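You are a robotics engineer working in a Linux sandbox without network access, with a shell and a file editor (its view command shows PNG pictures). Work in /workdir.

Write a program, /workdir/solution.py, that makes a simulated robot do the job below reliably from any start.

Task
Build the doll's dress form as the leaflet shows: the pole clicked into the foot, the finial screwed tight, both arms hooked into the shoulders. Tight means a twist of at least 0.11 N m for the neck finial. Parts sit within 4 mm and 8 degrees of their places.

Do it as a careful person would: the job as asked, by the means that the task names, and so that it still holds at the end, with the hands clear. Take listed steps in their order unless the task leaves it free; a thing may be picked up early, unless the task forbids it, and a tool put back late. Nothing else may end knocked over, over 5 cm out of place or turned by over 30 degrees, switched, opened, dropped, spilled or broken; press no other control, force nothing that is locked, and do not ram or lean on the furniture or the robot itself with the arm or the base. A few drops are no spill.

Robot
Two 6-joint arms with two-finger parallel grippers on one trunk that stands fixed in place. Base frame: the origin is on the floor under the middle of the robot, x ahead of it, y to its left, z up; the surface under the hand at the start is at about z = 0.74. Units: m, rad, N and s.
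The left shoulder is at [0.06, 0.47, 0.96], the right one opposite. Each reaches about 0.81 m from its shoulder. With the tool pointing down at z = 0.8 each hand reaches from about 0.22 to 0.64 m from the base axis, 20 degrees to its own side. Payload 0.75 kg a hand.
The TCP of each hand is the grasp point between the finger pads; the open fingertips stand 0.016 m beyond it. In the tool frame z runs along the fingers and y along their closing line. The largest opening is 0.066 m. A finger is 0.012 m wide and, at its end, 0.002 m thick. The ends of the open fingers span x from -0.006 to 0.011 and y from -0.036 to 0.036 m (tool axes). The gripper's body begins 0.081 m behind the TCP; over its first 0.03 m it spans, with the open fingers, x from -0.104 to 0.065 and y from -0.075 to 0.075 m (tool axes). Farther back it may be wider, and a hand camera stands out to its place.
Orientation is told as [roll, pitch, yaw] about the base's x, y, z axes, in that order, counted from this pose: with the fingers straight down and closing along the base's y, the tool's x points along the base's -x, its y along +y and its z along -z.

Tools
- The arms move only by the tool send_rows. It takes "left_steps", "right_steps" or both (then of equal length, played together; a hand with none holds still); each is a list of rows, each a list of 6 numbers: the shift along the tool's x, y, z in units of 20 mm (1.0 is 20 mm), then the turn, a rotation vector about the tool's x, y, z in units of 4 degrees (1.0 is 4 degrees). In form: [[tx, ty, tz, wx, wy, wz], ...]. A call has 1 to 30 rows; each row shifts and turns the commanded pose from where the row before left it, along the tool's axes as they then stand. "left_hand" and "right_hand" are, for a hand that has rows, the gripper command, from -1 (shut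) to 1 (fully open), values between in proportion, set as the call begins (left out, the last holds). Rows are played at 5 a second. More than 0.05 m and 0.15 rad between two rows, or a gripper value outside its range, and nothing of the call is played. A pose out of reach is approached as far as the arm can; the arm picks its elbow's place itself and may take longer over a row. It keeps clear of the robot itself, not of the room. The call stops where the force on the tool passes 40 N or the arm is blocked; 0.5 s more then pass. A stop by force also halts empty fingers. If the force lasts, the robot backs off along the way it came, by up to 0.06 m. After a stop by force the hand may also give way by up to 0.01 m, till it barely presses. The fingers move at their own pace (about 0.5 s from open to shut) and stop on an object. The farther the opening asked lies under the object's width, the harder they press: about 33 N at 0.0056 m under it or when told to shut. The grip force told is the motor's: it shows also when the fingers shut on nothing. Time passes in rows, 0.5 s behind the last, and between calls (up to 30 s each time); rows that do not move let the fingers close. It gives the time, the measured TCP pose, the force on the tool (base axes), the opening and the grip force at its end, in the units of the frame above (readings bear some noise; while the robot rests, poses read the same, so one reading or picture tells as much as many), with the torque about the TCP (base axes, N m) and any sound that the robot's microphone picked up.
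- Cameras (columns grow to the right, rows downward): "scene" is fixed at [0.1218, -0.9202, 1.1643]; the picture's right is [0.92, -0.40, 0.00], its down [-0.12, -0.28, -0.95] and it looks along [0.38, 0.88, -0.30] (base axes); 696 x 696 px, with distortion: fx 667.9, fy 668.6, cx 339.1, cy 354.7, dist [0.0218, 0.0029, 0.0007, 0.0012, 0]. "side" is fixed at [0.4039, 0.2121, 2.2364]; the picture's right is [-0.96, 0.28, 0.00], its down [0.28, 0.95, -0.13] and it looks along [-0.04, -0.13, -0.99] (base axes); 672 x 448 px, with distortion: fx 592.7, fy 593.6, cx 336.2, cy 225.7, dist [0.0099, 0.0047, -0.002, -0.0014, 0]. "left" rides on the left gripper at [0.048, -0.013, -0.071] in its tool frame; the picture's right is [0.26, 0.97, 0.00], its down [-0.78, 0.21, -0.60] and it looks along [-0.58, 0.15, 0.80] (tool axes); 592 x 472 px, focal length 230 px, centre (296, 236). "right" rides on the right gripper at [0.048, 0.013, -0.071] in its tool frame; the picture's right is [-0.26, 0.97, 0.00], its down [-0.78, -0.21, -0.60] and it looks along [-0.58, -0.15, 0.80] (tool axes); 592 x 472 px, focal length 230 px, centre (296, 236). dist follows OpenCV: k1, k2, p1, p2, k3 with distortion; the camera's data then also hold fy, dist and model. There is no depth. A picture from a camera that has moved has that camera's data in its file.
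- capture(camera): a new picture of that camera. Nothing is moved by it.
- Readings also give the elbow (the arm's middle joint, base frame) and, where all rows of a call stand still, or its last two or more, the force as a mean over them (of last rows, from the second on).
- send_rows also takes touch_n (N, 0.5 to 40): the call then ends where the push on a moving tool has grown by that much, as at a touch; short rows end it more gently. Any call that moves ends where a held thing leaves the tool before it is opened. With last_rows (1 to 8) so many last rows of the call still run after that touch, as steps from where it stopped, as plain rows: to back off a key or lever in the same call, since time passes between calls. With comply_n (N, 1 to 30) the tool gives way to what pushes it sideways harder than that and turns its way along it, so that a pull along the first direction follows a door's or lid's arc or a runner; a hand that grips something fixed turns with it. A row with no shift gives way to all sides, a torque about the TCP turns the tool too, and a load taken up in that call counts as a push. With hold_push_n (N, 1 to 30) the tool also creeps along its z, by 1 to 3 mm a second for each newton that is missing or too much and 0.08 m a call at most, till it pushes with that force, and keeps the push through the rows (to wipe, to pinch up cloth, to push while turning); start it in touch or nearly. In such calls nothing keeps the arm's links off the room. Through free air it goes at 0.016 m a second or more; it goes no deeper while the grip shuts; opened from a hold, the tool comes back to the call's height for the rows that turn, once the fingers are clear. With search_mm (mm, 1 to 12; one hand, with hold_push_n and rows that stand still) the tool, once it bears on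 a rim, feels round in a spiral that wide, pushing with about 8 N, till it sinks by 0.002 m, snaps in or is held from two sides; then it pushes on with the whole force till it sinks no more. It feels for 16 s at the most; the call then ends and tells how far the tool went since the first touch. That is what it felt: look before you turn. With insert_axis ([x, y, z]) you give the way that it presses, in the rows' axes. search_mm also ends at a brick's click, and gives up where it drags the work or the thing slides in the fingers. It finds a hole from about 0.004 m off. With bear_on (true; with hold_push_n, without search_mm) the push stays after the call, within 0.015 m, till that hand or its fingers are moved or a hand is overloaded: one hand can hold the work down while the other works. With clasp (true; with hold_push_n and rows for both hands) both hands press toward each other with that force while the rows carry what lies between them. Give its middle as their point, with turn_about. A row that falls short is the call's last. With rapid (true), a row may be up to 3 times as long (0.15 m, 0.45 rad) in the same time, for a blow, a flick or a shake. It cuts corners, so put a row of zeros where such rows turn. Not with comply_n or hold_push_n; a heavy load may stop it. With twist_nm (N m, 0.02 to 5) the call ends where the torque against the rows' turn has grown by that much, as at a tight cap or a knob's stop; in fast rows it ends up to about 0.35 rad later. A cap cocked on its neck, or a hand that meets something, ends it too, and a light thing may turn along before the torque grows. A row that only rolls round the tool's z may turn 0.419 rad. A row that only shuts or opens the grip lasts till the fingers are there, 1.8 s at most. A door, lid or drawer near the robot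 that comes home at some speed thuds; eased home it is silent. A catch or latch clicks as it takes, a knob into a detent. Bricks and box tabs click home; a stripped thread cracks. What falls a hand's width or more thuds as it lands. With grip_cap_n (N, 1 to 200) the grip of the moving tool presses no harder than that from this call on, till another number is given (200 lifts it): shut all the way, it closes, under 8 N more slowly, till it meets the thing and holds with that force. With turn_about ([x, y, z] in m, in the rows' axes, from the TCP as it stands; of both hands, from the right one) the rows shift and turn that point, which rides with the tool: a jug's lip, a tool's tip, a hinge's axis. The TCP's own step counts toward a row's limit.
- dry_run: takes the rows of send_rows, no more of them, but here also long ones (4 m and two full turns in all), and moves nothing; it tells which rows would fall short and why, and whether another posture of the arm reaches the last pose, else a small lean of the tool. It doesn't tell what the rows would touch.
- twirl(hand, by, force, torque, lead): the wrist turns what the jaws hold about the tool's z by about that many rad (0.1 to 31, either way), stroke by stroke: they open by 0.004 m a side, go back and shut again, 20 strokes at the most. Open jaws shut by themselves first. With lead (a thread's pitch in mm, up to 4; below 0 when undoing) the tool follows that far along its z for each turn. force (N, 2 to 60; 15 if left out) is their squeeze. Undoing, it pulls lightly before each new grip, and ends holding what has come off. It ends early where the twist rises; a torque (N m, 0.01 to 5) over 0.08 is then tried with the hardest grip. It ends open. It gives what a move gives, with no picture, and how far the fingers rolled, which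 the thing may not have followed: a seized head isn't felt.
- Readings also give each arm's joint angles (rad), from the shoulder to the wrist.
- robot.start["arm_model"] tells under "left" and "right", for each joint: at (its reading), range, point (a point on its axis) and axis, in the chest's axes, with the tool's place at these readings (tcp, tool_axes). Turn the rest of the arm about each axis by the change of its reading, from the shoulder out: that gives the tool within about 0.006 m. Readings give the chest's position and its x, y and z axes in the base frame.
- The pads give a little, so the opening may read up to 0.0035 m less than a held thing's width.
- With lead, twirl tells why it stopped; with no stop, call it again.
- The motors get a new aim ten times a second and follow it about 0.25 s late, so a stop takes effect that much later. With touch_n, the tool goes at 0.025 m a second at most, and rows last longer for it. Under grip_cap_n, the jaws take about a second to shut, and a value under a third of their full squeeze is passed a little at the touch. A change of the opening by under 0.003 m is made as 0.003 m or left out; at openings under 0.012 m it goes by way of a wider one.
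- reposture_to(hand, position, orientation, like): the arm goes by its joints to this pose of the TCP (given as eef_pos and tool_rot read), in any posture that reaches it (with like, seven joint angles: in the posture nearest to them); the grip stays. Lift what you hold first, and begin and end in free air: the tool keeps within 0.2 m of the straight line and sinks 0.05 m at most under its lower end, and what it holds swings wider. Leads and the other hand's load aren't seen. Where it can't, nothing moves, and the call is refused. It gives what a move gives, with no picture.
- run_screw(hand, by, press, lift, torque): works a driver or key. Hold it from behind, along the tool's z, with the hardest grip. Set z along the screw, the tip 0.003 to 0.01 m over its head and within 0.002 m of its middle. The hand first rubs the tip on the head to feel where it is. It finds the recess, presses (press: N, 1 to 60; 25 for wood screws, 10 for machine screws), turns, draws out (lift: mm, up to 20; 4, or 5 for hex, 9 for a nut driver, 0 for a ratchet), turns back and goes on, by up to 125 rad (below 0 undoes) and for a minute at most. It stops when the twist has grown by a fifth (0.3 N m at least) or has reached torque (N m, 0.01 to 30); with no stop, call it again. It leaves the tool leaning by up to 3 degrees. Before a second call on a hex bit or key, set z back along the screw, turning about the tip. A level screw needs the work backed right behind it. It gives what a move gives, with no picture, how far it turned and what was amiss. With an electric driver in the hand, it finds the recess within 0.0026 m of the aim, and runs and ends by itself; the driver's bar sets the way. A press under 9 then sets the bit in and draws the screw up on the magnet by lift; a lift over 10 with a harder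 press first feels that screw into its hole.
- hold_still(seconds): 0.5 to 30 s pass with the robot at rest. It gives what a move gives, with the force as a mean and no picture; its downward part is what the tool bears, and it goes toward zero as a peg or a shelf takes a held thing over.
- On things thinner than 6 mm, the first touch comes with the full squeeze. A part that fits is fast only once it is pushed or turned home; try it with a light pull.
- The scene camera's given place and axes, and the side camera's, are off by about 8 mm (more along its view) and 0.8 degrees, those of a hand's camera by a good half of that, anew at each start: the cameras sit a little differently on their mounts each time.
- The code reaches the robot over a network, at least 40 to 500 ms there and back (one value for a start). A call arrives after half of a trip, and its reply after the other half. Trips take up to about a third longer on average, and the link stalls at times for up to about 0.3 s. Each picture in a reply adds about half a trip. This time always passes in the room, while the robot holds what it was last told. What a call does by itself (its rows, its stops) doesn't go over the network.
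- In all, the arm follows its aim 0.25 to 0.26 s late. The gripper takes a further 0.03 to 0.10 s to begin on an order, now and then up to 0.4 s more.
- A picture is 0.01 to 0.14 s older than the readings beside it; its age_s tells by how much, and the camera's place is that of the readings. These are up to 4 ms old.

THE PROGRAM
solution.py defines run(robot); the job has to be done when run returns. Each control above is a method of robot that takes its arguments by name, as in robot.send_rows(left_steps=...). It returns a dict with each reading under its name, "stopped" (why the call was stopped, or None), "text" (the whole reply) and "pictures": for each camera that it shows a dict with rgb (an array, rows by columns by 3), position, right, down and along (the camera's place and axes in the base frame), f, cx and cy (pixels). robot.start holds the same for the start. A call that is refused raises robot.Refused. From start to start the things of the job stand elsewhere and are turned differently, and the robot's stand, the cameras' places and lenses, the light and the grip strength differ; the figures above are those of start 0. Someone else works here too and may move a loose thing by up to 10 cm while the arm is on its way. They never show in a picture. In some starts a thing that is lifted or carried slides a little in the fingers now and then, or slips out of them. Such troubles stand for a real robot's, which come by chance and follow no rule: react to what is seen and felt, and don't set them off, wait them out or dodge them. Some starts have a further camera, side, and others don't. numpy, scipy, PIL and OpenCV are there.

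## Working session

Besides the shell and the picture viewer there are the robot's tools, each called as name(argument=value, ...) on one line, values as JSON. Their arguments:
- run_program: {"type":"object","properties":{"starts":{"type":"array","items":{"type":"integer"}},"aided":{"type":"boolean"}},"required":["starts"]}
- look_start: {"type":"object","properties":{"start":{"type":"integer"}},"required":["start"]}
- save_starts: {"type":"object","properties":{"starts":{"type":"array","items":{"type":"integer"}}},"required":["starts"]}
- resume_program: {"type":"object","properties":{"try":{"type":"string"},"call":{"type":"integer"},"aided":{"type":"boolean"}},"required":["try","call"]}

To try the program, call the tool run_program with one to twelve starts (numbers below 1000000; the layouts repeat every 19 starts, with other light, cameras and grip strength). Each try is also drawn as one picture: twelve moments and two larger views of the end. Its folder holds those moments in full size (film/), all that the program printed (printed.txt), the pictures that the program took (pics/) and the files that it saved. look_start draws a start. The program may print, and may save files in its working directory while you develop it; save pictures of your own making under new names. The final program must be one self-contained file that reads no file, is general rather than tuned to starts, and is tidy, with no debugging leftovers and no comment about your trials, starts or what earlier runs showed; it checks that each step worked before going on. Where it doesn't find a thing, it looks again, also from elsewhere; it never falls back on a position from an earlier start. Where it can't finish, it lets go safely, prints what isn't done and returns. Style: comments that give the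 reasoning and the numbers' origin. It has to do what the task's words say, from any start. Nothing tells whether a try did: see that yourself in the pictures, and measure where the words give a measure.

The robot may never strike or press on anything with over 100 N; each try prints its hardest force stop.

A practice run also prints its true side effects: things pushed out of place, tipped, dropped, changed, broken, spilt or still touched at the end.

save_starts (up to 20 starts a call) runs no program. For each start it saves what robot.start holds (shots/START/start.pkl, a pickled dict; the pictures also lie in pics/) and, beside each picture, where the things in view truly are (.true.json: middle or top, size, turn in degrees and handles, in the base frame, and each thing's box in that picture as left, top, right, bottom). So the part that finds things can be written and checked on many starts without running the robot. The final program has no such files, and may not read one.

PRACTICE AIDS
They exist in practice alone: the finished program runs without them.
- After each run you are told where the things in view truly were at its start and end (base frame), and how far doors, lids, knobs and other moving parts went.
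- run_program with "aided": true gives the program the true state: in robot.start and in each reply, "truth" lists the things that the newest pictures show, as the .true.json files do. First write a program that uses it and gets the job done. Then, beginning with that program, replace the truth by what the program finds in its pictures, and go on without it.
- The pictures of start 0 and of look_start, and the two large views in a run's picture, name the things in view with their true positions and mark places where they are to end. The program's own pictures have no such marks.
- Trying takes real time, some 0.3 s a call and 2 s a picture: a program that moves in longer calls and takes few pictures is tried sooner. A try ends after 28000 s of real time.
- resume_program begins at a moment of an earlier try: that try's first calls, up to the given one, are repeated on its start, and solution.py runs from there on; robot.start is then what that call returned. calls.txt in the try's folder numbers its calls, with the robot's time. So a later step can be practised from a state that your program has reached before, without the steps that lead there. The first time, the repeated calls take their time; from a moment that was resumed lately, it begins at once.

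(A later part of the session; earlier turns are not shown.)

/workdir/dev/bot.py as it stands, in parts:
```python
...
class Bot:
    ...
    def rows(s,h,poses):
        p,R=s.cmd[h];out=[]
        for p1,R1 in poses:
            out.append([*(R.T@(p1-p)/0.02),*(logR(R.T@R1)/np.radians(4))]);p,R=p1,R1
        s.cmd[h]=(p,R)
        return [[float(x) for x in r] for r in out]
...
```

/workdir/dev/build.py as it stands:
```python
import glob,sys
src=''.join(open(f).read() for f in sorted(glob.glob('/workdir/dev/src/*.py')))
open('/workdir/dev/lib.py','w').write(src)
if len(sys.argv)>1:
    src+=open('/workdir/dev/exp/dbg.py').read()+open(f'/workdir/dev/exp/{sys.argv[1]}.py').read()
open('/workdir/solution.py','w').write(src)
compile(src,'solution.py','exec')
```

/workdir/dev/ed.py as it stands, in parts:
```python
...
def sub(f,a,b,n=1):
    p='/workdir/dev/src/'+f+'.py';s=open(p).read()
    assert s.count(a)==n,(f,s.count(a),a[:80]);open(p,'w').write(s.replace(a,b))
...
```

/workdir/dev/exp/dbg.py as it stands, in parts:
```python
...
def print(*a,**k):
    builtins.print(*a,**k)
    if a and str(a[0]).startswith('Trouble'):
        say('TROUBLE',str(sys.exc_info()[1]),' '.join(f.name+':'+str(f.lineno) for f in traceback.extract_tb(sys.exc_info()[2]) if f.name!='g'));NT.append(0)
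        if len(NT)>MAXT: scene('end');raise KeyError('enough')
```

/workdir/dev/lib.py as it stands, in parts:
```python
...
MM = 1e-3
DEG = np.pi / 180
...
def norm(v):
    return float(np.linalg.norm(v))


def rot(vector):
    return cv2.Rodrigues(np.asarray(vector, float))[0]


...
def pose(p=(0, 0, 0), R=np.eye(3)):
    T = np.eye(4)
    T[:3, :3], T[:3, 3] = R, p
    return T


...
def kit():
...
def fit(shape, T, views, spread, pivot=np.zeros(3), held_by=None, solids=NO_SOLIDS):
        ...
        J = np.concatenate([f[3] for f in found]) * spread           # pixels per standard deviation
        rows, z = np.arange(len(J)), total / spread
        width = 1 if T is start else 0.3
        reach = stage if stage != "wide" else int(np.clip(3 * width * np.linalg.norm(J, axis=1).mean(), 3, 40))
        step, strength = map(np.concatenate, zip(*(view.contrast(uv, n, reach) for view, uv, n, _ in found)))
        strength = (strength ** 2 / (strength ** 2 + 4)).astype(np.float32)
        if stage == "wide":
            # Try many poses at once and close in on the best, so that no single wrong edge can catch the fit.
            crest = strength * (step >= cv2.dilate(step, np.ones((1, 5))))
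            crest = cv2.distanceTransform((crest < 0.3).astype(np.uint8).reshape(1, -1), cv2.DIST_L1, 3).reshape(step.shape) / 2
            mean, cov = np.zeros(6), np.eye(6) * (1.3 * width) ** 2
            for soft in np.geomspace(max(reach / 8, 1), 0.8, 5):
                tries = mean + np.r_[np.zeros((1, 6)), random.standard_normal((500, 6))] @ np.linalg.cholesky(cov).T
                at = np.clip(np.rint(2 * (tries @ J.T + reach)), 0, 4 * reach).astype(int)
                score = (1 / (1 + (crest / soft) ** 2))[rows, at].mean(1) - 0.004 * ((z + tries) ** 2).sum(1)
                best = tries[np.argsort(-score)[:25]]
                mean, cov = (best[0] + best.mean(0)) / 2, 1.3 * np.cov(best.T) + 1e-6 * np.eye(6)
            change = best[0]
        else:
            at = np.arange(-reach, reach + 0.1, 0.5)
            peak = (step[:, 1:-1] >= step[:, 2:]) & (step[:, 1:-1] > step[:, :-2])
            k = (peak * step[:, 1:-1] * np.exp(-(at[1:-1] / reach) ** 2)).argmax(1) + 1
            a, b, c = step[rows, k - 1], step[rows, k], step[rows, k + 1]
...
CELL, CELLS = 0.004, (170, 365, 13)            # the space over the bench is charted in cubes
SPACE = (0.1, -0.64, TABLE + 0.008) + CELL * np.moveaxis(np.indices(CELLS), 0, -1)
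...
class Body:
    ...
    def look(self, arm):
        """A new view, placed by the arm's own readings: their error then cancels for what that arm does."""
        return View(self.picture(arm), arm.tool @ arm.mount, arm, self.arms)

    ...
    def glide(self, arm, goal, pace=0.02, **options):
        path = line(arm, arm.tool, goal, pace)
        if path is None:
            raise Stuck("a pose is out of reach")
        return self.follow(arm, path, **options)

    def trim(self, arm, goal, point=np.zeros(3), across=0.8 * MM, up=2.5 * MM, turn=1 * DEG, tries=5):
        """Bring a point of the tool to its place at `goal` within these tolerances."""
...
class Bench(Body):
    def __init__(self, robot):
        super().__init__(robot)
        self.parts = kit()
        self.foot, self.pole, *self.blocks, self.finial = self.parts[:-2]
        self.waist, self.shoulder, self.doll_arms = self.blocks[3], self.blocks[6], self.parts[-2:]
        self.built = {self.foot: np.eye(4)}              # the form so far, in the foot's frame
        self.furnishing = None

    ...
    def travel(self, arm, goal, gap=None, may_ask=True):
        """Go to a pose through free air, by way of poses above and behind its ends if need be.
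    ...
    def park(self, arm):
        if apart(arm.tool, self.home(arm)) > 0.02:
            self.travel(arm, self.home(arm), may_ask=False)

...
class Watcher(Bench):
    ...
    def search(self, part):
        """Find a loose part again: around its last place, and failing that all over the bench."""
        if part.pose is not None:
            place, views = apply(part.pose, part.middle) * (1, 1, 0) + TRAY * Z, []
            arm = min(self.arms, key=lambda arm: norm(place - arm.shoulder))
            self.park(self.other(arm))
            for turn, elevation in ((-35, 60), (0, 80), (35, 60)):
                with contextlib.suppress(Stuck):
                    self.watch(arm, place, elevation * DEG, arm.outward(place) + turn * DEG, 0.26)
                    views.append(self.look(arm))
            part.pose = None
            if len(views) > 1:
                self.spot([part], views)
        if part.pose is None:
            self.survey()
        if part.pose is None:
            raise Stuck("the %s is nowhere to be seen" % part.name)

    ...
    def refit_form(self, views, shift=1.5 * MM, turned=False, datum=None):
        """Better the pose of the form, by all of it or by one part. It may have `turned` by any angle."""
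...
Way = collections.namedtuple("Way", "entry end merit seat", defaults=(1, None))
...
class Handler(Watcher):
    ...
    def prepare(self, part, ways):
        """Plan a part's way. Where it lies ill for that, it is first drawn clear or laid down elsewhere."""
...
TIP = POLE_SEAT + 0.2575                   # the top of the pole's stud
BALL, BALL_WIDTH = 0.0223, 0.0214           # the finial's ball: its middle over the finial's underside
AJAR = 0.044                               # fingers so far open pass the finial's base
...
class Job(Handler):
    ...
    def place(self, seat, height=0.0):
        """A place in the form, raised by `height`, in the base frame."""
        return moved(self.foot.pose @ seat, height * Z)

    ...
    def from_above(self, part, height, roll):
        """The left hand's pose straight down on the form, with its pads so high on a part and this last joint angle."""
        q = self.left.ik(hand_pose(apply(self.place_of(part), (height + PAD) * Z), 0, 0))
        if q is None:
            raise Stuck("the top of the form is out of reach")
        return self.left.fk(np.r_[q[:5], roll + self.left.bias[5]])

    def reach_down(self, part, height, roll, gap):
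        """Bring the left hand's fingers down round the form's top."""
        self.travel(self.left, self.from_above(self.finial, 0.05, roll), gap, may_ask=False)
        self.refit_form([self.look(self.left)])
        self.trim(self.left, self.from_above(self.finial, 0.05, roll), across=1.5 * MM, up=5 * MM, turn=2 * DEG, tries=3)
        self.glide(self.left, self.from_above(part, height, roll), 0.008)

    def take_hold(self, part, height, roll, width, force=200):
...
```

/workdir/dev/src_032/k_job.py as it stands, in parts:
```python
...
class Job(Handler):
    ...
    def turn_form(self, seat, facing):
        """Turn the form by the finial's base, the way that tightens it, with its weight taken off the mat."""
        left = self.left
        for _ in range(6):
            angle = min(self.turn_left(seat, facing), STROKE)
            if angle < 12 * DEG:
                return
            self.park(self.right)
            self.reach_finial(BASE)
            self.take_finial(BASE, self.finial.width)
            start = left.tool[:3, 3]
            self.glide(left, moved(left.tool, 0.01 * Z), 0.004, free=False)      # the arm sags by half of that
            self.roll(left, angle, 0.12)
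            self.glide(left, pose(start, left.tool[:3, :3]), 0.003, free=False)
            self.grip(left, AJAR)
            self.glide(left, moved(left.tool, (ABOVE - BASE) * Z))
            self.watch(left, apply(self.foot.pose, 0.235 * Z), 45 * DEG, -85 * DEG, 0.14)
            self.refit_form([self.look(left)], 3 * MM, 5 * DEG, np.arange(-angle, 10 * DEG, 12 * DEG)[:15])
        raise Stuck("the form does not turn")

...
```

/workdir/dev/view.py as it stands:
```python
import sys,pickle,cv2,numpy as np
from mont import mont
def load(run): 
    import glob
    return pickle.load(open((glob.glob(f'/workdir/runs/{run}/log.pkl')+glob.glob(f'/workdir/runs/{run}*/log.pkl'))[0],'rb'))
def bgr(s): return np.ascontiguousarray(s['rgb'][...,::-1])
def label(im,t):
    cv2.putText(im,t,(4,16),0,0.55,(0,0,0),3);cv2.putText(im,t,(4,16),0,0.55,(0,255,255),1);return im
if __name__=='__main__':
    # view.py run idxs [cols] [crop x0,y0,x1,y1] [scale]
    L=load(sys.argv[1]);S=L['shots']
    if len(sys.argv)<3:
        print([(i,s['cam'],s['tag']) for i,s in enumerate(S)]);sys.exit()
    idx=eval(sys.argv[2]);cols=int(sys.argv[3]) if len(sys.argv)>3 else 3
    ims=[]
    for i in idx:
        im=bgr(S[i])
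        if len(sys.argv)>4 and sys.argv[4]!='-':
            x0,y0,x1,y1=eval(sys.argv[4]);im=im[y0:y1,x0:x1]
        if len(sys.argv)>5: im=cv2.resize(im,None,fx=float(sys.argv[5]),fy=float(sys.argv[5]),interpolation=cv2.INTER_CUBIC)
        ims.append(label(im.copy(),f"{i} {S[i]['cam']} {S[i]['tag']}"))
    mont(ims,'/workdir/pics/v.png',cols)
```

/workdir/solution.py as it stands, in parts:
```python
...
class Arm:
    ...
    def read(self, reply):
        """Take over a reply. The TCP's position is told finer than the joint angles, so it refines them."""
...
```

```bash
cd /workdir/runs; for r in 044_start56 044_start65 044_start62; do echo == $r; ls $r | head -50 | tr '\n' ' '; echo; grep -n "TROUBLE" -B14 -A8 $r/dbg.txt | cut -c1-220; done; cat /workdir/dev/exp/dbg.py /workdir/dev/exp/full.py
```

```text
== 044_start56
calls.txt ck_cap_finial.pkl ck_click_pole_pole.pkl ck_hook_first.pkl ck_hook_second.pkl ck_stand_pole_pole.pkl ck_thread_chest.pkl ck_thread_hip.pkl ck_thread_lower.pkl ck_thread_neck.pkl ck_thread_shoulder.pkl ck_thread_sleeve.pkl ck_thread_upper.pkl ck_thread_waist.pkl ck_tighten_finial.pkl dbg.txt film film.png log.pkl pics printed.txt solution.py 
20-[67 139] == thread sleeve
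21-[67 139] plan right w 0.16 tilt 60 az 47 120 drop 0
22-[79 161] picked gap 27.7 from 35
23-[86 176] compare [  0.7   0.5 247.3] r[-0.1 -0.5  2. ] sup [94. 94. 96. 90. 92. 78.] F [-12.3 -11.6  -5.3]
24-[89 181] trim True [  0.3   0.4 239.2] r[-0.2 -0.4 -0.2]
25-[92 190] leave [-0.  -0.9  1. ] r[-0.2 -0.  -0.3] F [-10.5  -9.5   1.9]
26-[96 194] seated sleeve True 0.90 [0.6 0.  0.4 1.1 0.3 2.9]
27-[96 194] CK thread_sleeve
28-[96 194] done [0.342, 0.073, 0.797] y-86 t0 | foot [0.342, 0.073, 0.754] y-89 t0 [342.5  73.8 739.2] r[ 0.  0. 90.]
29-[96 194] == thread hip
30-[103 217] picked gap 55.6 from 66
31-[103 217] put hip [616. 512. 740.] r[  0.    0.  -32.4]
32-[110 233] plan left w 0.34 tilt 55 az -32 -90 drop 0
33-[119 249] STOPPED stopped in row 5 (left hand): the held thing left the tool; the commanded pose is now the measured one
34:[121 250] TROUBLE the hip slipped out of the fingers build:1791 thread:1582 fetch:1470 pick:1366 glide:961 follow:1828 follow:945 send:918
35-[130 274] seated sleeve True 0.68 [ 0.3 -0.2 -0.1 -2.1 -4.  -2.6]
36-[130 274] seated hip False 0.11 [ 0.3 -0.2  0.8 -3.6  3.4 -1.1]
37-[137 289] search hip [621.1 508.1 741.4] r[ -0.    0.  147.6] [0.622, 0.505, 0.763] y147 t0
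38-[137 289] == thread hip
39-[137 289] plan left w 0.34 tilt 55 az -32 -90 drop 0
40-[147 309] picked gap 56.3 from 66
41-[153 322] compare [ -2.5  -1.  190.5] r[ 0.5 -0.1  0.3] sup [93. 92. 92. 96. 92. 85.] F [ 1.6 -0.9  0.3]
42-[157 328] trim True [ -0.5  -0.1 187.4] r[ 0.3  0.1 -0.1]
== 044_start65
calls.txt ck_cap_finial.pkl ck_click_pole_pole.pkl ck_hook_first.pkl ck_hook_second.pkl ck_stand_pole_pole.pkl ck_thread_chest.pkl ck_thread_hip.pkl ck_thread_lower.pkl ck_thread_neck.pkl ck_thread_shoulder.pkl ck_thread_sleeve.pkl ck_thread_upper.pkl ck_thread_waist.pkl ck_tighten_finial.pkl dbg.txt film film.png log.pkl pics printed.txt solution.py 
15-[59 142] press -21.0 [-0.9  3.1 20.1] snap
16-[67 161] CK click_pole_pole
17-[67 161] done [0.344, 0.083, 0.878] y3 t0 | foot [0.344, 0.083, 0.754] y-88 t0 [343.3  81.4 739.4] r[-0.   0.  90.8]
18-[67 161] == thread sleeve
19-[67 161] plan right w 0.16 tilt 60 az 56 121 drop 0
20-[74 180] picked gap 27.7 from 48
21-[81 196] compare [  1.3   1.5 243.2] r[0.  0.4 0.7] sup [85. 87. 84. 88. 88. 69.] F [-16.6 -14.6  -6.3]
22-[83 200] trim True [  0.3  -0.5 238.6] r[-0.1 -0.3  0. ]
23-[86 210] leave [-0.5 -0.9  1.1] r[-0.1  0.1 -0.5] F [-10.2 -10.4   1.6]
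24-[90 214] seated sleeve True 0.78 [ 0.8  0.5  0.3  3.5 -0.5  1.1]
25-[90 214] CK thread_sleeve
26-[90 214] done [0.344, 0.083, 0.797] y-87 t0 | foot [0.344, 0.083, 0.754] y-88 t0 [344.   79.9 739.1] r[ 0.   0.  90.8]
27-[90 214] == thread hip
28-[99 237] STOPPED stopped in row 6 (left hand): the held thing left the tool; the commanded pose is now the measured one
29:[101 240] TROUBLE the hip slipped out of the fingers build:1791 thread:1582 fetch:1467 prepare:1341 pick:1366 glide:961 follow:1828 follow:945 send:918
30-[110 266] seated sleeve True 0.78 [ 0.3 -0.   0.  -8.1 -1.6 -0.2]
31-[117 282] search hip [299.4 295.5 744.8] r[ 0.   0.  89.8] [0.299, 0.296, 0.768] y-90 t0
32-[117 282] == thread hip
33-[125 303] picked gap 55.4 from 66
34-[125 303] put hip [484. 164. 740.] r[0.  0.  7.7]
35-[131 317] plan left w 0.16 tilt 55 az 8 -89 drop 0
36-[138 331] picked gap 56.2 from 66
37-[145 347] compare [  2.5   0.  191.3] r[-0.1  0.2  0.3] sup [97. 97. 97. 86. 93. 65.] F [-2.7  3.  -4.1]
--
64-[218 486] done [0.344, 0.083, 0.891] y-86 t0 | foot [0.344, 0.083, 0.754] y-88 t0 [343.6  82.6 739.1] r[-0.   0.  90.8]
65-[218 486] == thread upper disc
66-[218 486] pull upper disc [346.4 532.2 739.9] r[-0.   0.  10.6] [0.344, 0.083, 0.872] y-87 t0 [0.346, 0.533, 0.744] y-171 t0
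67-[233 527] search upper disc [345.  552.9 739.4] r[0.  0.  9.5] [0.344, 0.083, 0.872] y-87 t0 [0.344, 0.553, 0.744] y-171 t0
68-[233 527] plan left w 0.16 tilt 0 az 168 -67 drop 12
69-[241 543] picked gap 44.4 from 66
70-[247 558] compare [  0.   -2.  109.3] r[-0.  -0.1  0.1] sup [87. 86. 87. 54. 77. 76.] F [ 1.8 -2.4  2.4]
71-[248 561] trim True [ -0.1   0.5 105. ] r[0.3 0.2 0.1]
72-[251 568] leave [ 1.3  0.7 13.9] r[-0.2 -0.2  0.2] F [ 5.  -6.9  6. ]
73-[255 572] seated upper disc True 0.92 [-0.5 -0.3 -1.5 -4.5 11.6 -3.7]
74-[255 572] CK thread_upper
75-[255 572] done [0.344, 0.083, 0.872] y-87 t0 [0.343, 0.083, 0.909] y93 t0 | foot [0.344, 0.083, 0.754] y-88 t0 [343.8  82.3 739.1] r[-0.   0.  90.8]
76-[255 572] == thread chest
77-[255 572] plan left w 0.47 tilt 10 az -91 -89 drop 0
78:[257 578] TROUBLE the chest has moved build:1791 thread:1582 fetch:1470 pick:1351 refit:1182
79-[265 598] seated upper disc True 0.92 [ -0.4  -0.1  -0.6   2.1 -13.9   1.6]
80-[265 598] seated chest False 0.16 [  0.6   0.3   1.8  13.3   4.2 -16.8]
81-[272 614] search chest [437.3 315.6 744.6] r[ 0.  -0.  87.9] [0.437, 0.316, 0.763] y-92 t0
82-[272 614] == thread chest
83-[272 614] plan left w 0.47 tilt 10 az -92 -90 drop 0
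84-[280 633] picked gap 55.6 from 66
85-[286 646] compare [ -2.8  -0.3 100.4] r[-0.4  0.1  0. ] sup [89. 89. 89. 95. 92. 87.] F [ 5.4 -7.1  2.7]
86-[287 649] trim True [-0.5  0.2 95.4] r[ 0.1 -0.2  0.1]
== 044_start62
calls.txt ck_cap_finial.pkl ck_click_pole_pole.pkl ck_hook_first.pkl ck_hook_second.pkl ck_stand_pole_pole.pkl ck_thread_chest.pkl ck_thread_hip.pkl ck_thread_lower.pkl ck_thread_neck.pkl ck_thread_shoulder.pkl ck_thread_sleeve.pkl ck_thread_upper.pkl ck_thread_waist.pkl ck_tighten_finial.pkl dbg.txt film film.png log.pkl pics printed.txt solution.py 
26-[94 201] seated sleeve True 0.84 [-0.2  0.1  0.8 -5.9 -1.5  0.3]
27-[94 201] CK thread_sleeve
28-[94 201] done [0.342, 0.049, 0.797] y4 t0 | foot [0.342, 0.05, 0.754] y-87 t0 [341.4  47.6 739.7] r[ 0.  -0.  91.2]
29-[94 201] == thread hip
30-[94 201] plan left w 0.06 tilt 55 az -90 -89 drop 0
31-[102 222] picked gap 56.2 from 66
32-[109 237] compare [ -3.3   0.7 191.7] r[ 0.   0.2 -0. ] sup [93. 93. 93. 93. 93. 59.] F [-0.6  1.4 -1.5]
33-[112 243] trim True [  0.5  -0.2 189.4] r[-0.1 -0.   0.3]
34-[115 252] leave [-1.1 -1.9  0.6] r[-0.2 -0.   0.2] F [ 6.7 -3.2 -0.9]
35-[119 256] seated hip True 0.89 [ 1.9 -0.7  0.7 -7.8 -4.1  2.3]
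36-[119 256] CK thread_hip
37-[119 256] done [0.341, 0.05, 0.845] y-86 t0 | foot [0.342, 0.05, 0.754] y-87 t0 [341.6  51.1 740.3] r[-0.  -0.  91.2]
38-[119 256] == thread lower disc
39-[119 256] plan left w 0.10 tilt 35 az -146 -89 drop 36
40:[125 269] TROUBLE the lower disc was missed build:1791 thread:1582 fetch:1470 pick:1364
41-[134 292] seated hip True 0.67 [ 0.5  0.   0.1  0.8 -1.6  2. ]
42-[134 292] seated lower disc False 0.10 [-0.3  0.3  0.6  8.  -0.1  0.5]
43-[141 306] search lower disc [388.7 330.4 744.2] r[ 0.   0.  42.1] [0.335, 0.425, 0.744] y-166 t0 [0.386, 0.33, 0.749] y-139 t0
44-[141 306] == thread lower disc
45-[141 306] plan left w 0.14 tilt 35 az -138 -92 drop 36
46-[150 328] picked gap 44.7 from 66
47-[156 339] compare [ -1.7   1.8 146.8] r[0.1 0.2 0.1] sup [94. 93. 94. 87. 91. 82.] F [-0.3 -0.7  0.7]
48-[157 341] trim True [  0.    0.2 141.2] r[ 0.1 -0.   0. ]


# ---- dev only
import pickle,os,sys,time,traceback,copy
np.set_printoptions(precision=1,suppress=True,linewidth=200)
class Tap:
    def __init__(s,robot): s.r=robot;s.start=robot.start;s.Refused=robot.Refused;s.n=0;s.calls=[];s.truth=robot.start.get('truth');s.t=0;s.tag='';s.pic=None;s.moves=[];s.shots=[];s.fits=[]
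    def __getattr__(s,k):
        if k.startswith('_'): raise AttributeError(k)
        def f(**a):
            s.n+=1;r=getattr(s.r,k)(**a)
            if r.get('truth'): s.truth=r['truth']
            if k=='capture': s.pic=r['pictures'][a['camera']]
            s.t=r.get('time_s',s.t)
            if r.get('stopped'): say('STOPPED',r['stopped'])
            for l in r.get('text','').split('\n'):
                if not l.startswith(('left_','right_','chest','time_s','left joints','right joints','stop','the commanded')) and l.strip() and k not in('capture','dry_run'): say(l[:300])
            s.calls.append((k,a,{x:y if x!='pictures' else {c:{u:v for u,v in p.items() if u!='rgb'} for c,p in y.items()} for x,y in r.items() if x!='truth'}));return r
        return f
TAP=None
_follow,_look,_fit=Body.follow,Body.look,fit
def follow(s,arm,path,**k):
    q0=arm.q.copy();d,f=arm.droop.copy(),0;ok=_follow(s,arm,path,**k)
    TAP.moves.append(dict(n=TAP.n,arm=arm.name,q0=q0,q=arm.q.copy(),goal=path[-1]-arm.bias,droop=d,friction=f,force=arm.force,k=k,rows=len(path),gap=arm.gap,tag=TAP.tag,e=offset(arm.fk(path[-1]),arm.tool)));return ok
def look(s,arm,*a,**k):
    n=len(s.calibration.sights);v=_look(s,arm,*a,**k);v.i=len(TAP.shots)
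    TAP.shots.append(dict(TAP.pic,cam=arm.name,tag=TAP.tag,T=v.camera,grid=len(s.calibration.sights)>n,q={a.name:a.q.copy() for a in s.arms},tool={a.name:a.tool for a in s.arms},gap={a.name:a.gap for a in s.arms},mount=arm.mount,truth=TAP.truth,n=TAP.n));return v
def fit(shape,T,views,spread,pivot=np.zeros(3),held_by=None,solids=NO_SOLIDS,**k):
    out=_fit(shape,T,views,spread,pivot,held_by,solids,**k)
    if not QUIET and sys._getframe(2).f_code.co_name!='find': TAP.fits.append(dict(n=TAP.n,tag=TAP.tag,support=out[1],step=offset(T,out[0]),T=out[0],T0=T,spread=spread,pivot=pivot,held=held_by and held_by.name,shape=getattr(shape,'name','form'),views=[(getattr(v,'i',-1),edge_points(shape,v.tools[held_by]@out[0] if held_by else out[0],v,solids,pivot)[0].astype(np.float32)) for v in views]))
    return out
QUIET=False
Body.follow,Body.look=follow,look
def scene(tag='',cam='scene'):
    TAP.capture(camera=cam);TAP.shots.append(dict(TAP.pic,cam=cam,tag=tag,truth=TAP.truth,n=TAP.n))
def save(s):
    pickle.dump(dict(moves=TAP.moves,shots=TAP.shots,fits=TAP.fits,start=TAP.start,calls=TAP.calls,x=s.calibration.x,arms={a.name:dict(bias=a.bias,mount=a.mount) for a in s.arms}),open('log.pkl','wb'))
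class _P(pickle.Pickler):
    def persistent_id(s,o):
        if isinstance(o,type) and o.__name__ in('Arm','Part','Shape','Calibration','View','Furnishing'): return o.__name__
        if o is TAP: return 'TAP'
    def reducer_override(s,o):
        if type(o).__name__ in('Arm','Part','Shape','Calibration','View','Furnishing'):
            import copyreg
            return copyreg._reconstructor,(type(o),object,None),o.__dict__
        return NotImplemented
class _U(pickle.Unpickler):
    def persistent_load(s,k): return TAP if k=='TAP' else globals()[k]
def keep(s,name,**extra):
    d=dict(s.__dict__);d.pop('survey',0);d['look_on']=None;d['reply']={k:v for k,v in s.reply.items() if k not in('pictures','truth')}
    with open(f'ck_{name}.pkl','wb') as f: _P(f).dump((d,extra,{k:v for k,v in TAP.start.items() if k!='pictures'},TAP.n,TAP.truth))
    say('CK',name)
def begin(robot,cls,path=None):
    global TAP
    TAP=Tap(robot)
    if path is None: b=cls(TAP);extra={}
    else:
        import glob
        d,extra,TAP.start,TAP.n,TAP.truth=_U(open(glob.glob('/workdir/runs/%s*/ck_%s.pkl'%path if '_' not in path[0] else '/workdir/runs/%s/ck_%s.pkl'%path)[0],'rb')).load()
        b=cls.__new__(cls);b.__dict__.update(d)
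        for p,new in zip(b.parts,kit()): new.pose,new.seat,new.source=p.pose,getattr(p,'seat',None),getattr(p,'source',None);p.__dict__.update(new.__dict__)
    b.__dict__.update(extra.pop('_set',{}))
    for p in b.parts: p.shape.name=p.name
    return b,extra
NAMES={'foot':'dress form foot','pole':'square pole','sleeve':'pole sleeve','hip':'hip block','lower disc':'waist disc','upper disc':'waist disc','waist':'waist block','chest':'chest block','shoulder':'shoulder block','neck':'neck block','finial':'neck finial','first arm':'padded arm','second arm':'padded arm'}
def things(truth=None):
    truth=truth or TAP.truth;d={}
    for x in (truth['things'] if isinstance(truth,dict) else truth): d.setdefault(x['name'],[]).append(x)
    return d
def tr(name): return ' '.join('%s y%.0f t%.0f'%(x['centre'],x['yaw'],x['tilt']) for x in things().get(NAMES[name],[]))
def from_truth(b,only=None):
    D=things()
    for p in b.parts:
        if only and p not in only: continue
        x=D[NAMES[p.name]][-1 if p.name in('upper disc','second arm') else 0];c=np.array(x['centre'])
        if p.name=='pole': p.pose=pose(c-[.129,0,0],rot([0,np.pi/2,0]))
        elif 'arm' in p.name: p.pose=pose(c+[-.0575,-.0125,-.001],rot([0,88*DEG,0])@rot(np.pi/2*Z))
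        else: p.pose=pose(c-[0,0,x['size'][2]/2],rot(x['yaw']*DEG*Z))
def err(arm,T): return np.round(offset(T,arm.tool)*1e3,1)
def show(T): return '%s r%s'%((T[:3,3]*1e3).round(1),(rotvec(T)/DEG).round(1))

def say(*a):
    t=' '.join(map(str,a));open('dbg.txt','a').write('[%d %.0f] %s\n'%(TAP.n,TAP.t,t))
def spy(cls,name,after=None,before=None):
    f=getattr(cls,name)
    @functools.wraps(f)
    def g(s,*a,**k):
        if before: before(s,*a,**k)
        r=f(s,*a,**k)
        if after: after(s,r,*a,**k)
        return r
    setattr(cls,name,g)
def rel(b,arm):
    p=arm.held;T=inv(b.place(p.seat))@arm.tool@p.pose
    return '%s r%s'%((apply(T,p.end)-p.end)*1e3,rotvec(T)/DEG)
def instrument():
    def tag(n):
        def f(s,p): TAP.tag=p.name;say('==',n,p.name)
        return f
    def done(n):
        def f(s,r,p):
            s.doubted=None;keep(s,n+'_'+p.name.split()[0]);say('done',TAP.truth and tr(p.name),'| foot',TAP.truth and tr('foot'),show(s.foot.pose))
        return f
    for n in('stand_pole','click_pole','thread','cap','tighten','hook'): spy(Job,n,done(n),tag(n))
    spy(Job,'prepare',lambda s,r,p,w:say('plan',r.arm.name,'w %.2f'%r.worth,'tilt %.0f'%(np.arccos(-r.grasp[2,2])/DEG),'az %.0f %.0f'%(heading((p.pose@r.grasp)[:3,2])/DEG,heading((r.way.entry@r.grasp)[:3,2])/DEG),'drop %.0f'%((r.way.end-s.place(r.way.seat))[2,3]*1e3)))
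    spy(Job,'pull_clear',None,lambda s,p:say('pull',p.name,show(p.pose),TAP.truth and tr(p.name)))
    spy(Job,'put',None,lambda s,a,T:say('put',a.held.name,show(T)))
    spy(Job,'pick',lambda s,r,p,a:say('picked gap %.1f'%(a.arm.gap*1e3),'from %.0f'%(a.gap*1e3)))
    spy(Job,'compare',lambda s,r,a,*x:say('compare',rel(s,a),'sup',np.round([f['support']*100 for f in TAP.fits[-6:]]),'F',a.force))
    spy(Job,'trim',lambda s,r,a,*x,**k:a.held and say('trim',r,rel(s,a)))
    spy(Job,'leave',None,lambda s,a,*x:say('leave',rel(s,a),'F',a.force))
    spy(Job,'seated',lambda s,r,p,*x:say('seated',p.name,r,'%.2f'%TAP.fits[-1]['support'],TAP.fits[-1]['step']*1e3))
    spy(Job,'press',lambda s,r,a,f,p:say('press',f[2],a.force,s.sounds))
    spy(Job,'roll',lambda s,r,a,x,*y,**k:(x>0 or a.gap>.05) and say('roll %.2f'%x,r,'q6 %.2f'%s.left.q[5],'tq',s.reply['left_torque'][2],'gap',s.left.gap))
    spy(Job,'turn_form',lambda s,r,*a:say('turned',show(s.foot.pose),TAP.truth and tr('shoulder'),TAP.truth and tr('foot')))
    spy(Job,'search',lambda s,r,p:say('search',p.name,show(p.pose),TAP.truth and tr(p.name)))
    spy(Job,'survey',lambda s,r:say('survey missing',[p.name for p in s.parts if p.pose is None],len(s.calibration.sights)))
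NT=[];MAXT=4
def dev(robot,path=None,fix=None):
    instrument();b,_=begin(robot,Job,path)
    try:
        if path: b.survey=lambda:b.__dict__.pop('survey')
        if fix: fix(b)
        b.build();b.free_hands()
    except BaseException as e: say(traceback.format_exc(-3));print(repr(e))
    print('left:',len(b.steps_left()),[p.name for _,p in b.steps_left()[:1]]);save(b)

import builtins
def print(*a,**k):
    builtins.print(*a,**k)
    if a and str(a[0]).startswith('Trouble'):
        say('TROUBLE',str(sys.exc_info()[1]),' '.join(f.name+':'+str(f.lineno) for f in traceback.extract_tb(sys.exc_info()[2]) if f.name!='g'));NT.append(0)
        if len(NT)>MAXT: scene('end');raise KeyError('enough')
def run(robot): dev(robot)
```

```bash
cd /workdir/dev; cat > /tmp/a.py <<'E'
import pickle,sys,numpy as np
for r,lo,hi in (('044_start56',114,121),('044_start65',94,101)):
    L=pickle.load(open(f'/workdir/runs/{r}/log.pkl','rb'))
    print(r)
    for i in range(lo,hi):
        k,a,rep=L['calls'][i]
        if k=='capture': print(i+1,k);continue
        print(i+1,k,{x:(len(y) if x.endswith('steps') else y) for x,y in a.items() if x not in('position','orientation','like')},rep.get('left_eef_pos'),rep.get('left_tool_rot'),rep.get('left_finger_gap'),rep.get('left_grip_force'),rep.get('left_force'),rep.get('heard'),rep['stopped'])
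E
PYTHONPATH=. python3 /tmp/a.py; grep -l "slipped out" /workdir/runs/0[34]*/dbg.txt | while read f; do echo $f; grep "slipped out" $f | cut -c1-170; done
```

```text
044_start56
115 send_rows {'left_steps': 4} [0.6071, 0.5092, 0.7682] [0.051, -0.939, -0.641] 0.0655 0.1 [-1.9, -1.4, -1.0] None None
116 send_rows {'left_steps': 4} [0.6087, 0.5097, 0.7721] [0.066, -0.942, -0.665] 0.0655 0.0 [1.9, -0.3, -4.3] None None
117 send_rows {'left_steps': 4} [0.608, 0.5101, 0.7694] [0.047, -0.941, -0.637] 0.0655 0.1 [3.8, 1.7, -2.1] None None
118 send_rows {'left_steps': 2, 'grip_cap_n': 200, 'left_hand': -1.0} [0.6079, 0.5101, 0.7693] [0.049, -0.941, -0.64] 0.0563 28.3 [0.9, 0.1, 0.8] None None
119 send_rows {'left_steps': 8} [0.6074, 0.5096, 0.8264] [0.067, -0.944, -0.658] 0.0 19.6 [1.0, -0.5, 0.8] None stopped in row 5 (left hand): the held thing left the tool; the commanded pose is now the measured one
120 reposture_to {'hand': 'left'} [0.6074, 0.5095, 0.8265] [0.066, -0.944, -0.657] 0.0 18.9 [1.2, -0.3, -1.9] None None
121 reposture_to {'hand': 'right'} [0.6074, 0.5095, 0.8265] [0.066, -0.944, -0.657] 0.0 19.7 [1.8, 0.4, -2.0] None None
044_start65
95 send_rows {'left_steps': 8} [0.3016, 0.2935, 0.7841] [0.002, -0.272, 1.56] 0.066 0.0 [0.8, -1.8, 1.9] None None
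96 send_rows {'left_steps': 4} [0.3002, 0.2927, 0.7798] [0.007, -0.274, 1.559] 0.066 0.1 [-0.4, 0.7, 0.3] None None
97 send_rows {'left_steps': 4} [0.3009, 0.293, 0.78] [0.005, -0.274, 1.559] 0.066 0.1 [4.0, -3.7, -4.3] None None
98 send_rows {'left_steps': 2, 'grip_cap_n': 200, 'left_hand': -1.0} [0.3011, 0.2929, 0.78] [0.004, -0.272, 1.559] 0.0556 33.2 [2.2, -2.8, -1.0] None None
99 send_rows {'left_steps': 8} [0.3011, 0.2922, 0.8401] [0.002, -0.269, 1.557] 0.0 26.1 [1.8, -2.8, 1.9] None stopped in row 6 (left hand): the held thing left the tool; the commanded pose is now the measured one
100 reposture_to {'hand': 'left'} [0.301, 0.2922, 0.84] [0.003, -0.267, 1.557] 0.0 26.4 [0.8, -1.4, -1.5] None None
101 reposture_to {'hand': 'right'} [0.301, 0.2922, 0.8401] [0.003, -0.267, 1.557] 0.0 26.1 [-0.3, -0.8, -2.8] None None
/workdir/runs/032_start14/dbg.txt
[103 226] free_hands ('the hip slipped out of the fingers', 'build:1693 thread:1504 fetch:1394 prepare:1275 pick:1300 glide:940 follow:1736 follow:924 send:897')
[143 320] free_hands ('the hip slipped out of the fingers', 'build:1693 thread:1504 fetch:1397 pick:1300 glide:940 follow:1736 follow:924 send:897')
/workdir/runs/044_start56/dbg.txt
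[121 250] TROUBLE the hip slipped out of the fingers build:1791 thread:1582 fetch:1470 pick:1366 glide:961 follow:1828 follow:945 send:918
/workdir/runs/044_start65/dbg.txt
[101 240] TROUBLE the hip slipped out of the fingers build:1791 thread:1582 fetch:1467 prepare:1341 pick:1366 glide:961 follow:1828 follow:945 send:918
```

```bash
cd /workdir/runs; grep -H -E "TROUBLE|free_hands \(" 0[234]*/dbg.txt | sed -E 's/build:.*//' | cut -c1-130; grep -H "held thing left" 0*/dbg.txt | cut -c1-60; cat 044_start65/printed.txt | head -30
```

```text
028_start0/dbg.txt:[98 202] free_hands ('the left hand was stopped on its way', '
028_start0/dbg.txt:[128 270] free_hands ('the left hand was stopped on its way', '
028_start0/dbg.txt:[157 334] free_hands ('the left hand was stopped on its way', '
028_start1/dbg.txt:[170 318] free_hands ('the left hand was stopped on its way', '
028_start1/dbg.txt:[400 779] free_hands ('the form has moved', '
028_start1/dbg.txt:[430 845] free_hands ('the form has moved', '
028_start13/dbg.txt:[182 342] free_hands ('the hip slipped out of the fingers', '
028_start13/dbg.txt:[390 707] free_hands ('the shoulder does not go in', '
028_start13/dbg.txt:[405 745] free_hands ('no free way for the left hand', '
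028_start2/dbg.txt:[138 264] free_hands ('the hip has moved', '
028_start2/dbg.txt:[222 416] free_hands ('the hip does not go in', '
028_start2/dbg.txt:[577 1098] free_hands ('the finial does not get tight', '
029_start1/dbg.txt:[213 422] free_hands ('the chest slipped out of the fingers', '
029_start1/dbg.txt:[442 914] free_hands ('the form does not turn', '
029_start1/dbg.txt:[509 1042] free_hands ('the first arm is not in its place', '
029_start15/dbg.txt:[124 252] free_hands ('the lower disc was missed', '
029_start15/dbg.txt:[460 895] free_hands ('the first arm is not in its place', '
029_start15/dbg.txt:[515 1014] free_hands ('the form has moved', '
029_start4/dbg.txt:[452 844] free_hands ('the first arm is not in its place', '
029_start4/dbg.txt:[512 973] free_hands ('the form has moved', '
029_start4/dbg.txt:[597 1147] free_hands ('the second arm is not in its place', '
029_start8/dbg.txt:[75 165] free_hands ('the form has moved', '
029_start8/dbg.txt:[177 357] free_hands ('the sleeve does not go in', '
029_start8/dbg.txt:[609 1263] free_hands ('the first arm is not in its place', '
032_start11/dbg.txt:[54 117] free_hands ('the pole is nowhere to be seen', '
032_start11/dbg.txt:[88 195] free_hands ('the pole is nowhere to be seen', '
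032_start11/dbg.txt:[122 272] free_hands ('the pole is nowhere to be seen', '
032_start13/dbg.txt:[493 1002] free_hands ('the fingers do not get round the first arm', '
032_start13/dbg.txt:[526 1070] free_hands ('the fingers do not get round the first arm', '
032_start13/dbg.txt:[558 1134] free_hands ('the fingers do not get round the first arm', '
032_start14/dbg.txt:[103 226] free_hands ('the hip slipped out of the fingers', '
032_start14/dbg.txt:[143 320] free_hands ('the hip slipped out of the fingers', '
032_start14/dbg.txt:[656 1379] free_hands ('the form does not turn', '
032_start6/dbg.txt:[487 1053] free_hands ('the fingers do not get round the first arm', '
032_start6/dbg.txt:[520 1122] free_hands ('the fingers do not get round the first arm', '
032_start6/dbg.txt:[552 1190] free_hands ('the fingers do not get round the first arm', '
033_start16/dbg.txt:[177 411] free_hands ('the form has moved', '
033_start9/dbg.txt:[86 192] free_hands ('the hip has moved', '
034_start21/dbg.txt:[102 216] free_hands ('the hip has moved', '
034_start24/dbg.txt:[186 352] free_hands ('the fingers do not get round the upper disc', '
034_start24/dbg.txt:[211 400] free_hands ('the fingers do not get round the upper disc', '
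034_start24/dbg.txt:[232 443] free_hands ('the fingers do not get round the upper disc', '
034_start26/dbg.txt:[186 401] free_hands ('the left hand was stopped on its way', '
034_start26/dbg.txt:[213 469] free_hands ('the fingers do not get round the upper disc', '
034_start26/dbg.txt:[238 531] free_hands ('the fingers do not get round the upper disc', '
034_start29/dbg.txt:[273 517] free_hands ('the neck has moved', '
035_start23/dbg.txt:[123 267] free_hands ('the lower disc was missed', '
035_start25/dbg.txt:[100 212] free_hands ('the hip has moved', '
035_start26/dbg.txt:[672 1372] free_hands ('the finial was missed', '
035_start26/dbg.txt:[714 1469] free_hands ('the form has moved', '
035_start26/dbg.txt:[802 1644] free_hands ('the finial was missed', '
035_start30/dbg.txt:[108 246] free_hands ('the sleeve has moved', '
035_start30/dbg.txt:[126 296] free_hands ('the sleeve has moved', '
035_start30/dbg.txt:[658 1387] free_hands ('the first arm does not go in', '
035_start34/dbg.txt:[260 514] free_hands ('the shoulder has moved', '
036_start45/dbg.txt:[207 465] TROUBLE the fingers do not get round the upper disc 
036_start45/dbg.txt:[224 509] TROUBLE the upper disc has moved 
036_start45/dbg.txt:[313 695] TROUBLE the fingers do not get round the neck 
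036_start48/dbg.txt:[173 418] TROUBLE the lower disc has moved 
043_start52/dbg.txt:[249 521] TROUBLE the shoulder has moved 
043_start54/dbg.txt:[28 45] TROUBLE no free way for the right hand 
043_start54/dbg.txt:[55 113] TROUBLE no free way for the right hand 
043_start54/dbg.txt:[85 173] TROUBLE no free way for the right hand 
043_start54/dbg.txt:[108 216] TROUBLE no free way for the right hand 
043_start54/dbg.txt:[125 251] TROUBLE no free way for the right hand 
044_start56/dbg.txt:[121 250] TROUBLE the hip slipped out of the fingers 
044_start62/dbg.txt:[125 269] TROUBLE the lower disc was missed 
044_start65/dbg.txt:[101 240] TROUBLE the hip slipped out of the fingers 
044_start65/dbg.txt:[257 578] TROUBLE the chest has moved 
028_start13/dbg.txt:[181 342] STOPPED stopped in row 6 (left
028_start2/dbg.txt:[667 1261] STOPPED stopped in row 6 (left
029_start1/dbg.txt:[212 421] STOPPED stopped in row 5 (left 
030_start4/dbg.txt:[418 767] STOPPED stopped in row 9 (left 
031_start4/dbg.txt:[451 797] STOPPED stopped in row 5 (left 
032_start14/dbg.txt:[102 225] STOPPED stopped in row 5 (left
032_start14/dbg.txt:[142 319] STOPPED stopped in row 7 (left
032_start14/dbg.txt:[580 1194] STOPPED stopped in row 18 (le
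032_start14/dbg.txt:[594 1228] STOPPED stopped in row 10 (le
035_start26/dbg.txt:[464 990] STOPPED stopped in row 4 (left
035_start26/dbg.txt:[495 1042] STOPPED stopped in row 6 (lef
035_start26/dbg.txt:[505 1062] STOPPED stopped in row 6 (lef
035_start26/dbg.txt:[517 1085] STOPPED stopped in row 3 (lef
035_start26/dbg.txt:[527 1104] STOPPED stopped in row 5 (lef
035_start26/dbg.txt:[537 1122] STOPPED stopped in row 4 (lef
035_start26/dbg.txt:[547 1141] STOPPED stopped in row 4 (lef
035_start26/dbg.txt:[558 1161] STOPPED stopped in row 3 (lef
035_start26/dbg.txt:[568 1180] STOPPED stopped in row 4 (lef
035_start26/dbg.txt:[578 1199] STOPPED stopped in row 4 (lef
035_start26/dbg.txt:[588 1217] STOPPED stopped in row 4 (lef
035_start26/dbg.txt:[598 1236] STOPPED stopped in row 4 (lef
035_start26/dbg.txt:[608 1254] STOPPED stopped in row 4 (lef
035_start26/dbg.txt:[620 1277] STOPPED stopped in row 3 (lef
035_start26/dbg.txt:[631 1296] STOPPED stopped in row 4 (lef
035_start26/dbg.txt:[641 1315] STOPPED stopped in row 3 (lef
035_start26/dbg.txt:[651 1334] STOPPED stopped in row 3 (lef
035_start26/dbg.txt:[661 1353] STOPPED stopped in row 3 (lef
035_start26/dbg.txt:[670 1370] STOPPED stopped in row 4 (lef
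035_start26/dbg.txt:[733 1522] STOPPED stopped in row 6 (lef
035_start26/dbg.txt:[743 1541] STOPPED stopped in row 5 (lef
035_start26/dbg.txt:[773 1592] STOPPED stopped in row 2 (lef
035_start26/dbg.txt:[782 1606] STOPPED stopped in row 4 (lef
035_start26/dbg.txt:[793 1627] STOPPED stopped in row 3 (lef
044_start56/dbg.txt:[119 249] STOPPED stopped in row 5 (left
044_start65/dbg.txt:[99 237] STOPPED stopped in row 6 (left 
Trouble: the hip slipped out of the fingers.
Trouble: the chest has moved.
left: 0 []
```

```bash
cd /workdir/dev; python3 build.py; awk 'length>120{print FILENAME":"FNR": "length": "$0}' src/*.py; cat > /tmp/un.py <<'E'
import ast,re,collections
s=open('/workdir/solution.py').read();t=ast.parse(s)
defs=collections.Counter();uses=collections.Counter()
for n in ast.walk(t):
    if isinstance(n,(ast.FunctionDef,ast.ClassDef)): defs[n.name]+=1
    elif isinstance(n,ast.Name): (defs if isinstance(n.ctx,ast.Store) else uses)[n.id]+=1
    elif isinstance(n,ast.Attribute): (defs if isinstance(n.ctx,ast.Store) else uses)[n.attr]+=1
    elif isinstance(n,ast.arg): defs[n.arg]+=1
    elif isinstance(n,ast.alias): defs[n.asname or n.name]+=1
print([k for k in defs if not uses[k]])
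for f in ast.walk(t):
    if isinstance(f,ast.FunctionDef):
        st={n.id for n in ast.walk(f) if isinstance(n,ast.Name) and isinstance(n.ctx,ast.Store)}|{a.arg for a in f.args.args}
        ld={n.id for n in ast.walk(f) if isinstance(n,ast.Name) and isinstance(n.ctx,ast.Load)}
        if st-ld-{'_','self'}: print(f.name,st-ld-{'_','self'})
E
python3 /tmp/un.py; cat ed.py
```

```text
src/d_shape.py:27: 123:     return np.array([np.r_[np.resize(np.c_[n, (n * low).sum(1)], (16, 4)), [[0, 0, -1, -low[0, 2]], [0, 0, 1, high[0, 2]]]]
src/d_shape.py:62: 127:                 points += list(np.linspace(low, high, 2 + int(abs(high - low)[0, 2] / (12 * MM)))[:, ::max(1, len(low) // 16)])
src/f_vision.py:118: 128:             crest = cv2.distanceTransform((crest < 0.3).astype(np.uint8).reshape(1, -1), cv2.DIST_L1, 3).reshape(step.shape) / 2
src/f_wchart.py:52: 130:         return self.area[tuple(np.clip(np.rint((point[:2] - SPACE[0, 0, 0, :2]) / CELL).astype(int), 0, np.array(CELLS[:2]) - 1))]
src/g_move.py:66: 121:                 n = int(max(norm(step[:3]) / 0.048, norm(step[3:]) / (0.41 if roll else 0.145))) + 1     # a row's limits
src/g_move.py:67: 121:                 rows.append((np.r_[step[:3] @ T[:3, :3] / 0.02, step[3:] @ T[:3, :3] / (4 * DEG)] / n).round(6).tolist())
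src/j_hand.py:80: 121:             T = pose(SPACE[x, y, 0] * (1, 1, 0) + self.furnishing.floor[x, y] * Z, rot(random.uniform(0, 2 * np.pi) * Z))
src/k_job.py:43: 121:         plan = self.prepare(part, [Way(self.place(seat) @ pose(entry), self.place(seat, drop), 1 / (1 + 40 * drop), seat)
src/k_job.py:185: 121:         self.trim(self.left, self.from_above(self.finial, 0.05, roll), across=1.5 * MM, up=5 * MM, turn=2 * DEG, tries=3)
['run', '_', 'waist']
import sys
def sub(f,a,b,n=1):
    p='/workdir/dev/src/'+f+'.py';s=open(p).read()
    assert s.count(a)==n,(f,s.count(a),a[:80]);open(p,'w').write(s.replace(a,b))
def block(f,start,end,new):
    "replace from the text `start` up to (not including) the text `end`"
    p='/workdir/dev/src/'+f+'.py';s=open(p).read()
    assert s.count(start)==1,(f,s.count(start),start);i=s.index(start);j=s.index(end,i+1) if end else len(s)
    open(p,'w').write(s[:i]+new+s[j:])
```

```bash
cd /workdir/dev; cat > /tmp/e.py <<'E'
from ed import *
sub('d_shape','''    return np.array([np.r_[np.resize(np.c_[n, (n * low).sum(1)], (16, 4)), [[0, 0, -1, -low[0, 2]], [0, 0, 1, high[0, 2]]]]
                     for n, low, high in zip(N, V[:-1], V[1:])])
''','''    return np.array([np.r_[np.resize(np.c_[n, (n * low).sum(1)], (16, 4)),
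                           [[0, 0, -1, -low[0, 2]], [0, 0, 1, high[0, 2]]]] for n, low, high in zip(N, V[:-1], V[1:])])
''')
sub('d_shape','''                points += list(np.linspace(low, high, 2 + int(abs(high - low)[0, 2] / (12 * MM)))[:, ::max(1, len(low) // 16)])
''','''                levels = np.linspace(low, high, 2 + int(abs(high - low)[0, 2] / (12 * MM)))
                points += list(levels[:, ::max(1, len(low) // 16)])
''')
sub('f_vision','''            crest = strength * (step >= cv2.dilate(step, np.ones((1, 5))))
            crest = cv2.distanceTransform((crest < 0.3).astype(np.uint8).reshape(1, -1), cv2.DIST_L1, 3).reshape(step.shape) / 2
''','''            blank = (strength * (step >= cv2.dilate(step, np.ones((1, 5)))) < 0.3).astype(np.uint8)
            to_edge = cv2.distanceTransform(blank.reshape(1, -1), cv2.DIST_L1, 3).reshape(step.shape) / 2
''')
sub('f_vision','(1 / (1 + (crest / soft) ** 2))','(1 / (1 + (to_edge / soft) ** 2))')
sub('f_wchart','''        return self.area[tuple(np.clip(np.rint((point[:2] - SPACE[0, 0, 0, :2]) / CELL).astype(int), 0, np.array(CELLS[:2]) - 1))]
''','''        cell = np.rint((point[:2] - SPACE[0, 0, 0, :2]) / CELL).astype(int)
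        return self.area[tuple(np.clip(cell, 0, np.array(CELLS[:2]) - 1))]
''')
sub('g_move','''                n = int(max(norm(step[:3]) / 0.048, norm(step[3:]) / (0.41 if roll else 0.145))) + 1     # a row's limits
                rows.append((np.r_[step[:3] @ T[:3, :3] / 0.02, step[3:] @ T[:3, :3] / (4 * DEG)] / n).round(6).tolist())
''','''                n = int(max(norm(step[:3]) / 0.048, norm(step[3:]) / (0.41 if roll else 0.145))) + 1    # a row's limits
                row = np.r_[step[:3] @ T[:3, :3] / 0.02, step[3:] @ T[:3, :3] / (4 * DEG)] / n
                rows.append(row.round(6).tolist())
''')
sub('j_hand','''            T = pose(SPACE[x, y, 0] * (1, 1, 0) + self.furnishing.floor[x, y] * Z, rot(random.uniform(0, 2 * np.pi) * Z))
            T = T @ rest
''','''            spot = np.r_[SPACE[x, y, 0, :2], self.furnishing.floor[x, y]]
            T = pose(spot, rot(random.uniform(0, 2 * np.pi) * Z)) @ rest
''')
sub('k_job','''        plan = self.prepare(part, [Way(self.place(seat) @ pose(entry), self.place(seat, drop), 1 / (1 + 40 * drop), seat)
                                   for seat in seats for drop in drops])
''','''        ways = [Way(self.place(seat) @ pose(entry), self.place(seat, drop), 1 / (1 + 40 * drop), seat)
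                for seat in seats for drop in drops]
        plan = self.prepare(part, ways)
''')
sub('k_job','''        self.travel(self.left, self.from_above(self.finial, 0.05, roll), gap, may_ask=False)
        self.refit_form([self.look(self.left)])
        self.trim(self.left, self.from_above(self.finial, 0.05, roll), across=1.5 * MM, up=5 * MM, turn=2 * DEG, tries=3)
        self.glide(self.left, self.from_above(part, height, roll), 0.008)
''','''        left = self.left
        self.travel(left, self.from_above(self.finial, 0.05, roll), gap, may_ask=False)
        self.refit_form([self.look(left)])
        self.trim(left, self.from_above(self.finial, 0.05, roll), across=1.5 * MM, up=5 * MM, turn=2 * DEG, tries=3)
        self.glide(left, self.from_above(part, height, roll), 0.008)
''')
sub('h_room','self.waist, self.shoulder, self.doll_arms = self.blocks[3], self.blocks[6], self.parts[-2:]','self.shoulder, self.doll_arms = self.blocks[-2], self.parts[-2:]')
sub('k_job','BALL, BALL_WIDTH = 0.0223, 0.0214           #','BALL, BALL_WIDTH = 0.0223, 0.0214          #')
sub('k_job','''            with contextlib.suppress(Stuck):
                if arm.held:''','''            with contextlib.suppress(Stuck, self.robot.Refused):
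                if arm.held:''')
sub('k_job','''            with contextlib.suppress(Stuck):
                self.park(arm)''','''            with contextlib.suppress(Stuck, self.robot.Refused):
                self.park(arm)''')
E
PYTHONPATH=. python3 /tmp/e.py; python3 build.py; awk 'length>120{print FILENAME":"FNR": "length": "$0}' src/*.py; python3 /tmp/un.py; grep -n "waist" src/*.py | cut -c1-120; python3 -c "
import lib
k=lib.kit();foot,pole,*b,fin=k[:-2];print([x.name for x in b],b[-2].name)"; cat rp.py | head -40
```

```text
['run', '_']
src/e_parts.py:58:            block("waist", "pink", 180, 14, (0, 36, 22.7), (28, 36, 22.7)),
['sleeve', 'hip', 'lower disc', 'waist', 'upper disc', 'chest', 'shoulder', 'neck'] shoulder
# replay the first survey of a logged run offline:  b,views,truth=replay('032_start11')
import sys
exec(open('/workdir/dev/lib.py').read());exec(open('/workdir/dev/exp/dbg.py').read())
from view import load,label,mont,bgr
QUIET=True
def say(*a): pass
def replay(run):
    global TAP
    L=pickle.load(open(f'/workdir/runs/{run}/log.pkl','rb'));st=L['start']
    class R:
        start=st;Refused=KeyError
        def reposture_to(s,**k): raise KeyError
    b=Job(R());TAP=Tap(R());A={a.name:a for a in b.arms}
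    shots=[(a,st['pictures'][a.name],st) for a in b.arms];prev=st
    for a,p,_ in shots: b.calibration.locate(a,p)
    import glob;files=[f for f in sorted(glob.glob(f'/workdir/runs/{run}/pics/*.png'),key=lambda f:int(f.split('/')[-1].split('_')[0])) if '/000_' not in f]
    for n,(k,a,r) in enumerate(L['calls'][:28],1):
        if k=='capture':
            c=a['camera'];p=dict(r['pictures'][c],rgb=cv2.imread(files.pop(0))[...,::-1].copy())
            shots.append((A[c],p,prev));b.calibration.locate(A[c],p)
        else: prev=r;b.hear(r)
    V=[]
    for a,p,then in shots:
        b.hear(then);v=View(p,b.calibration.locate(a,p),a,b.arms);v.raw=p['rgb'];V.append(v)
    b.furnishing=Furnishing(V)
    return b,V,things(st['truth'])
```

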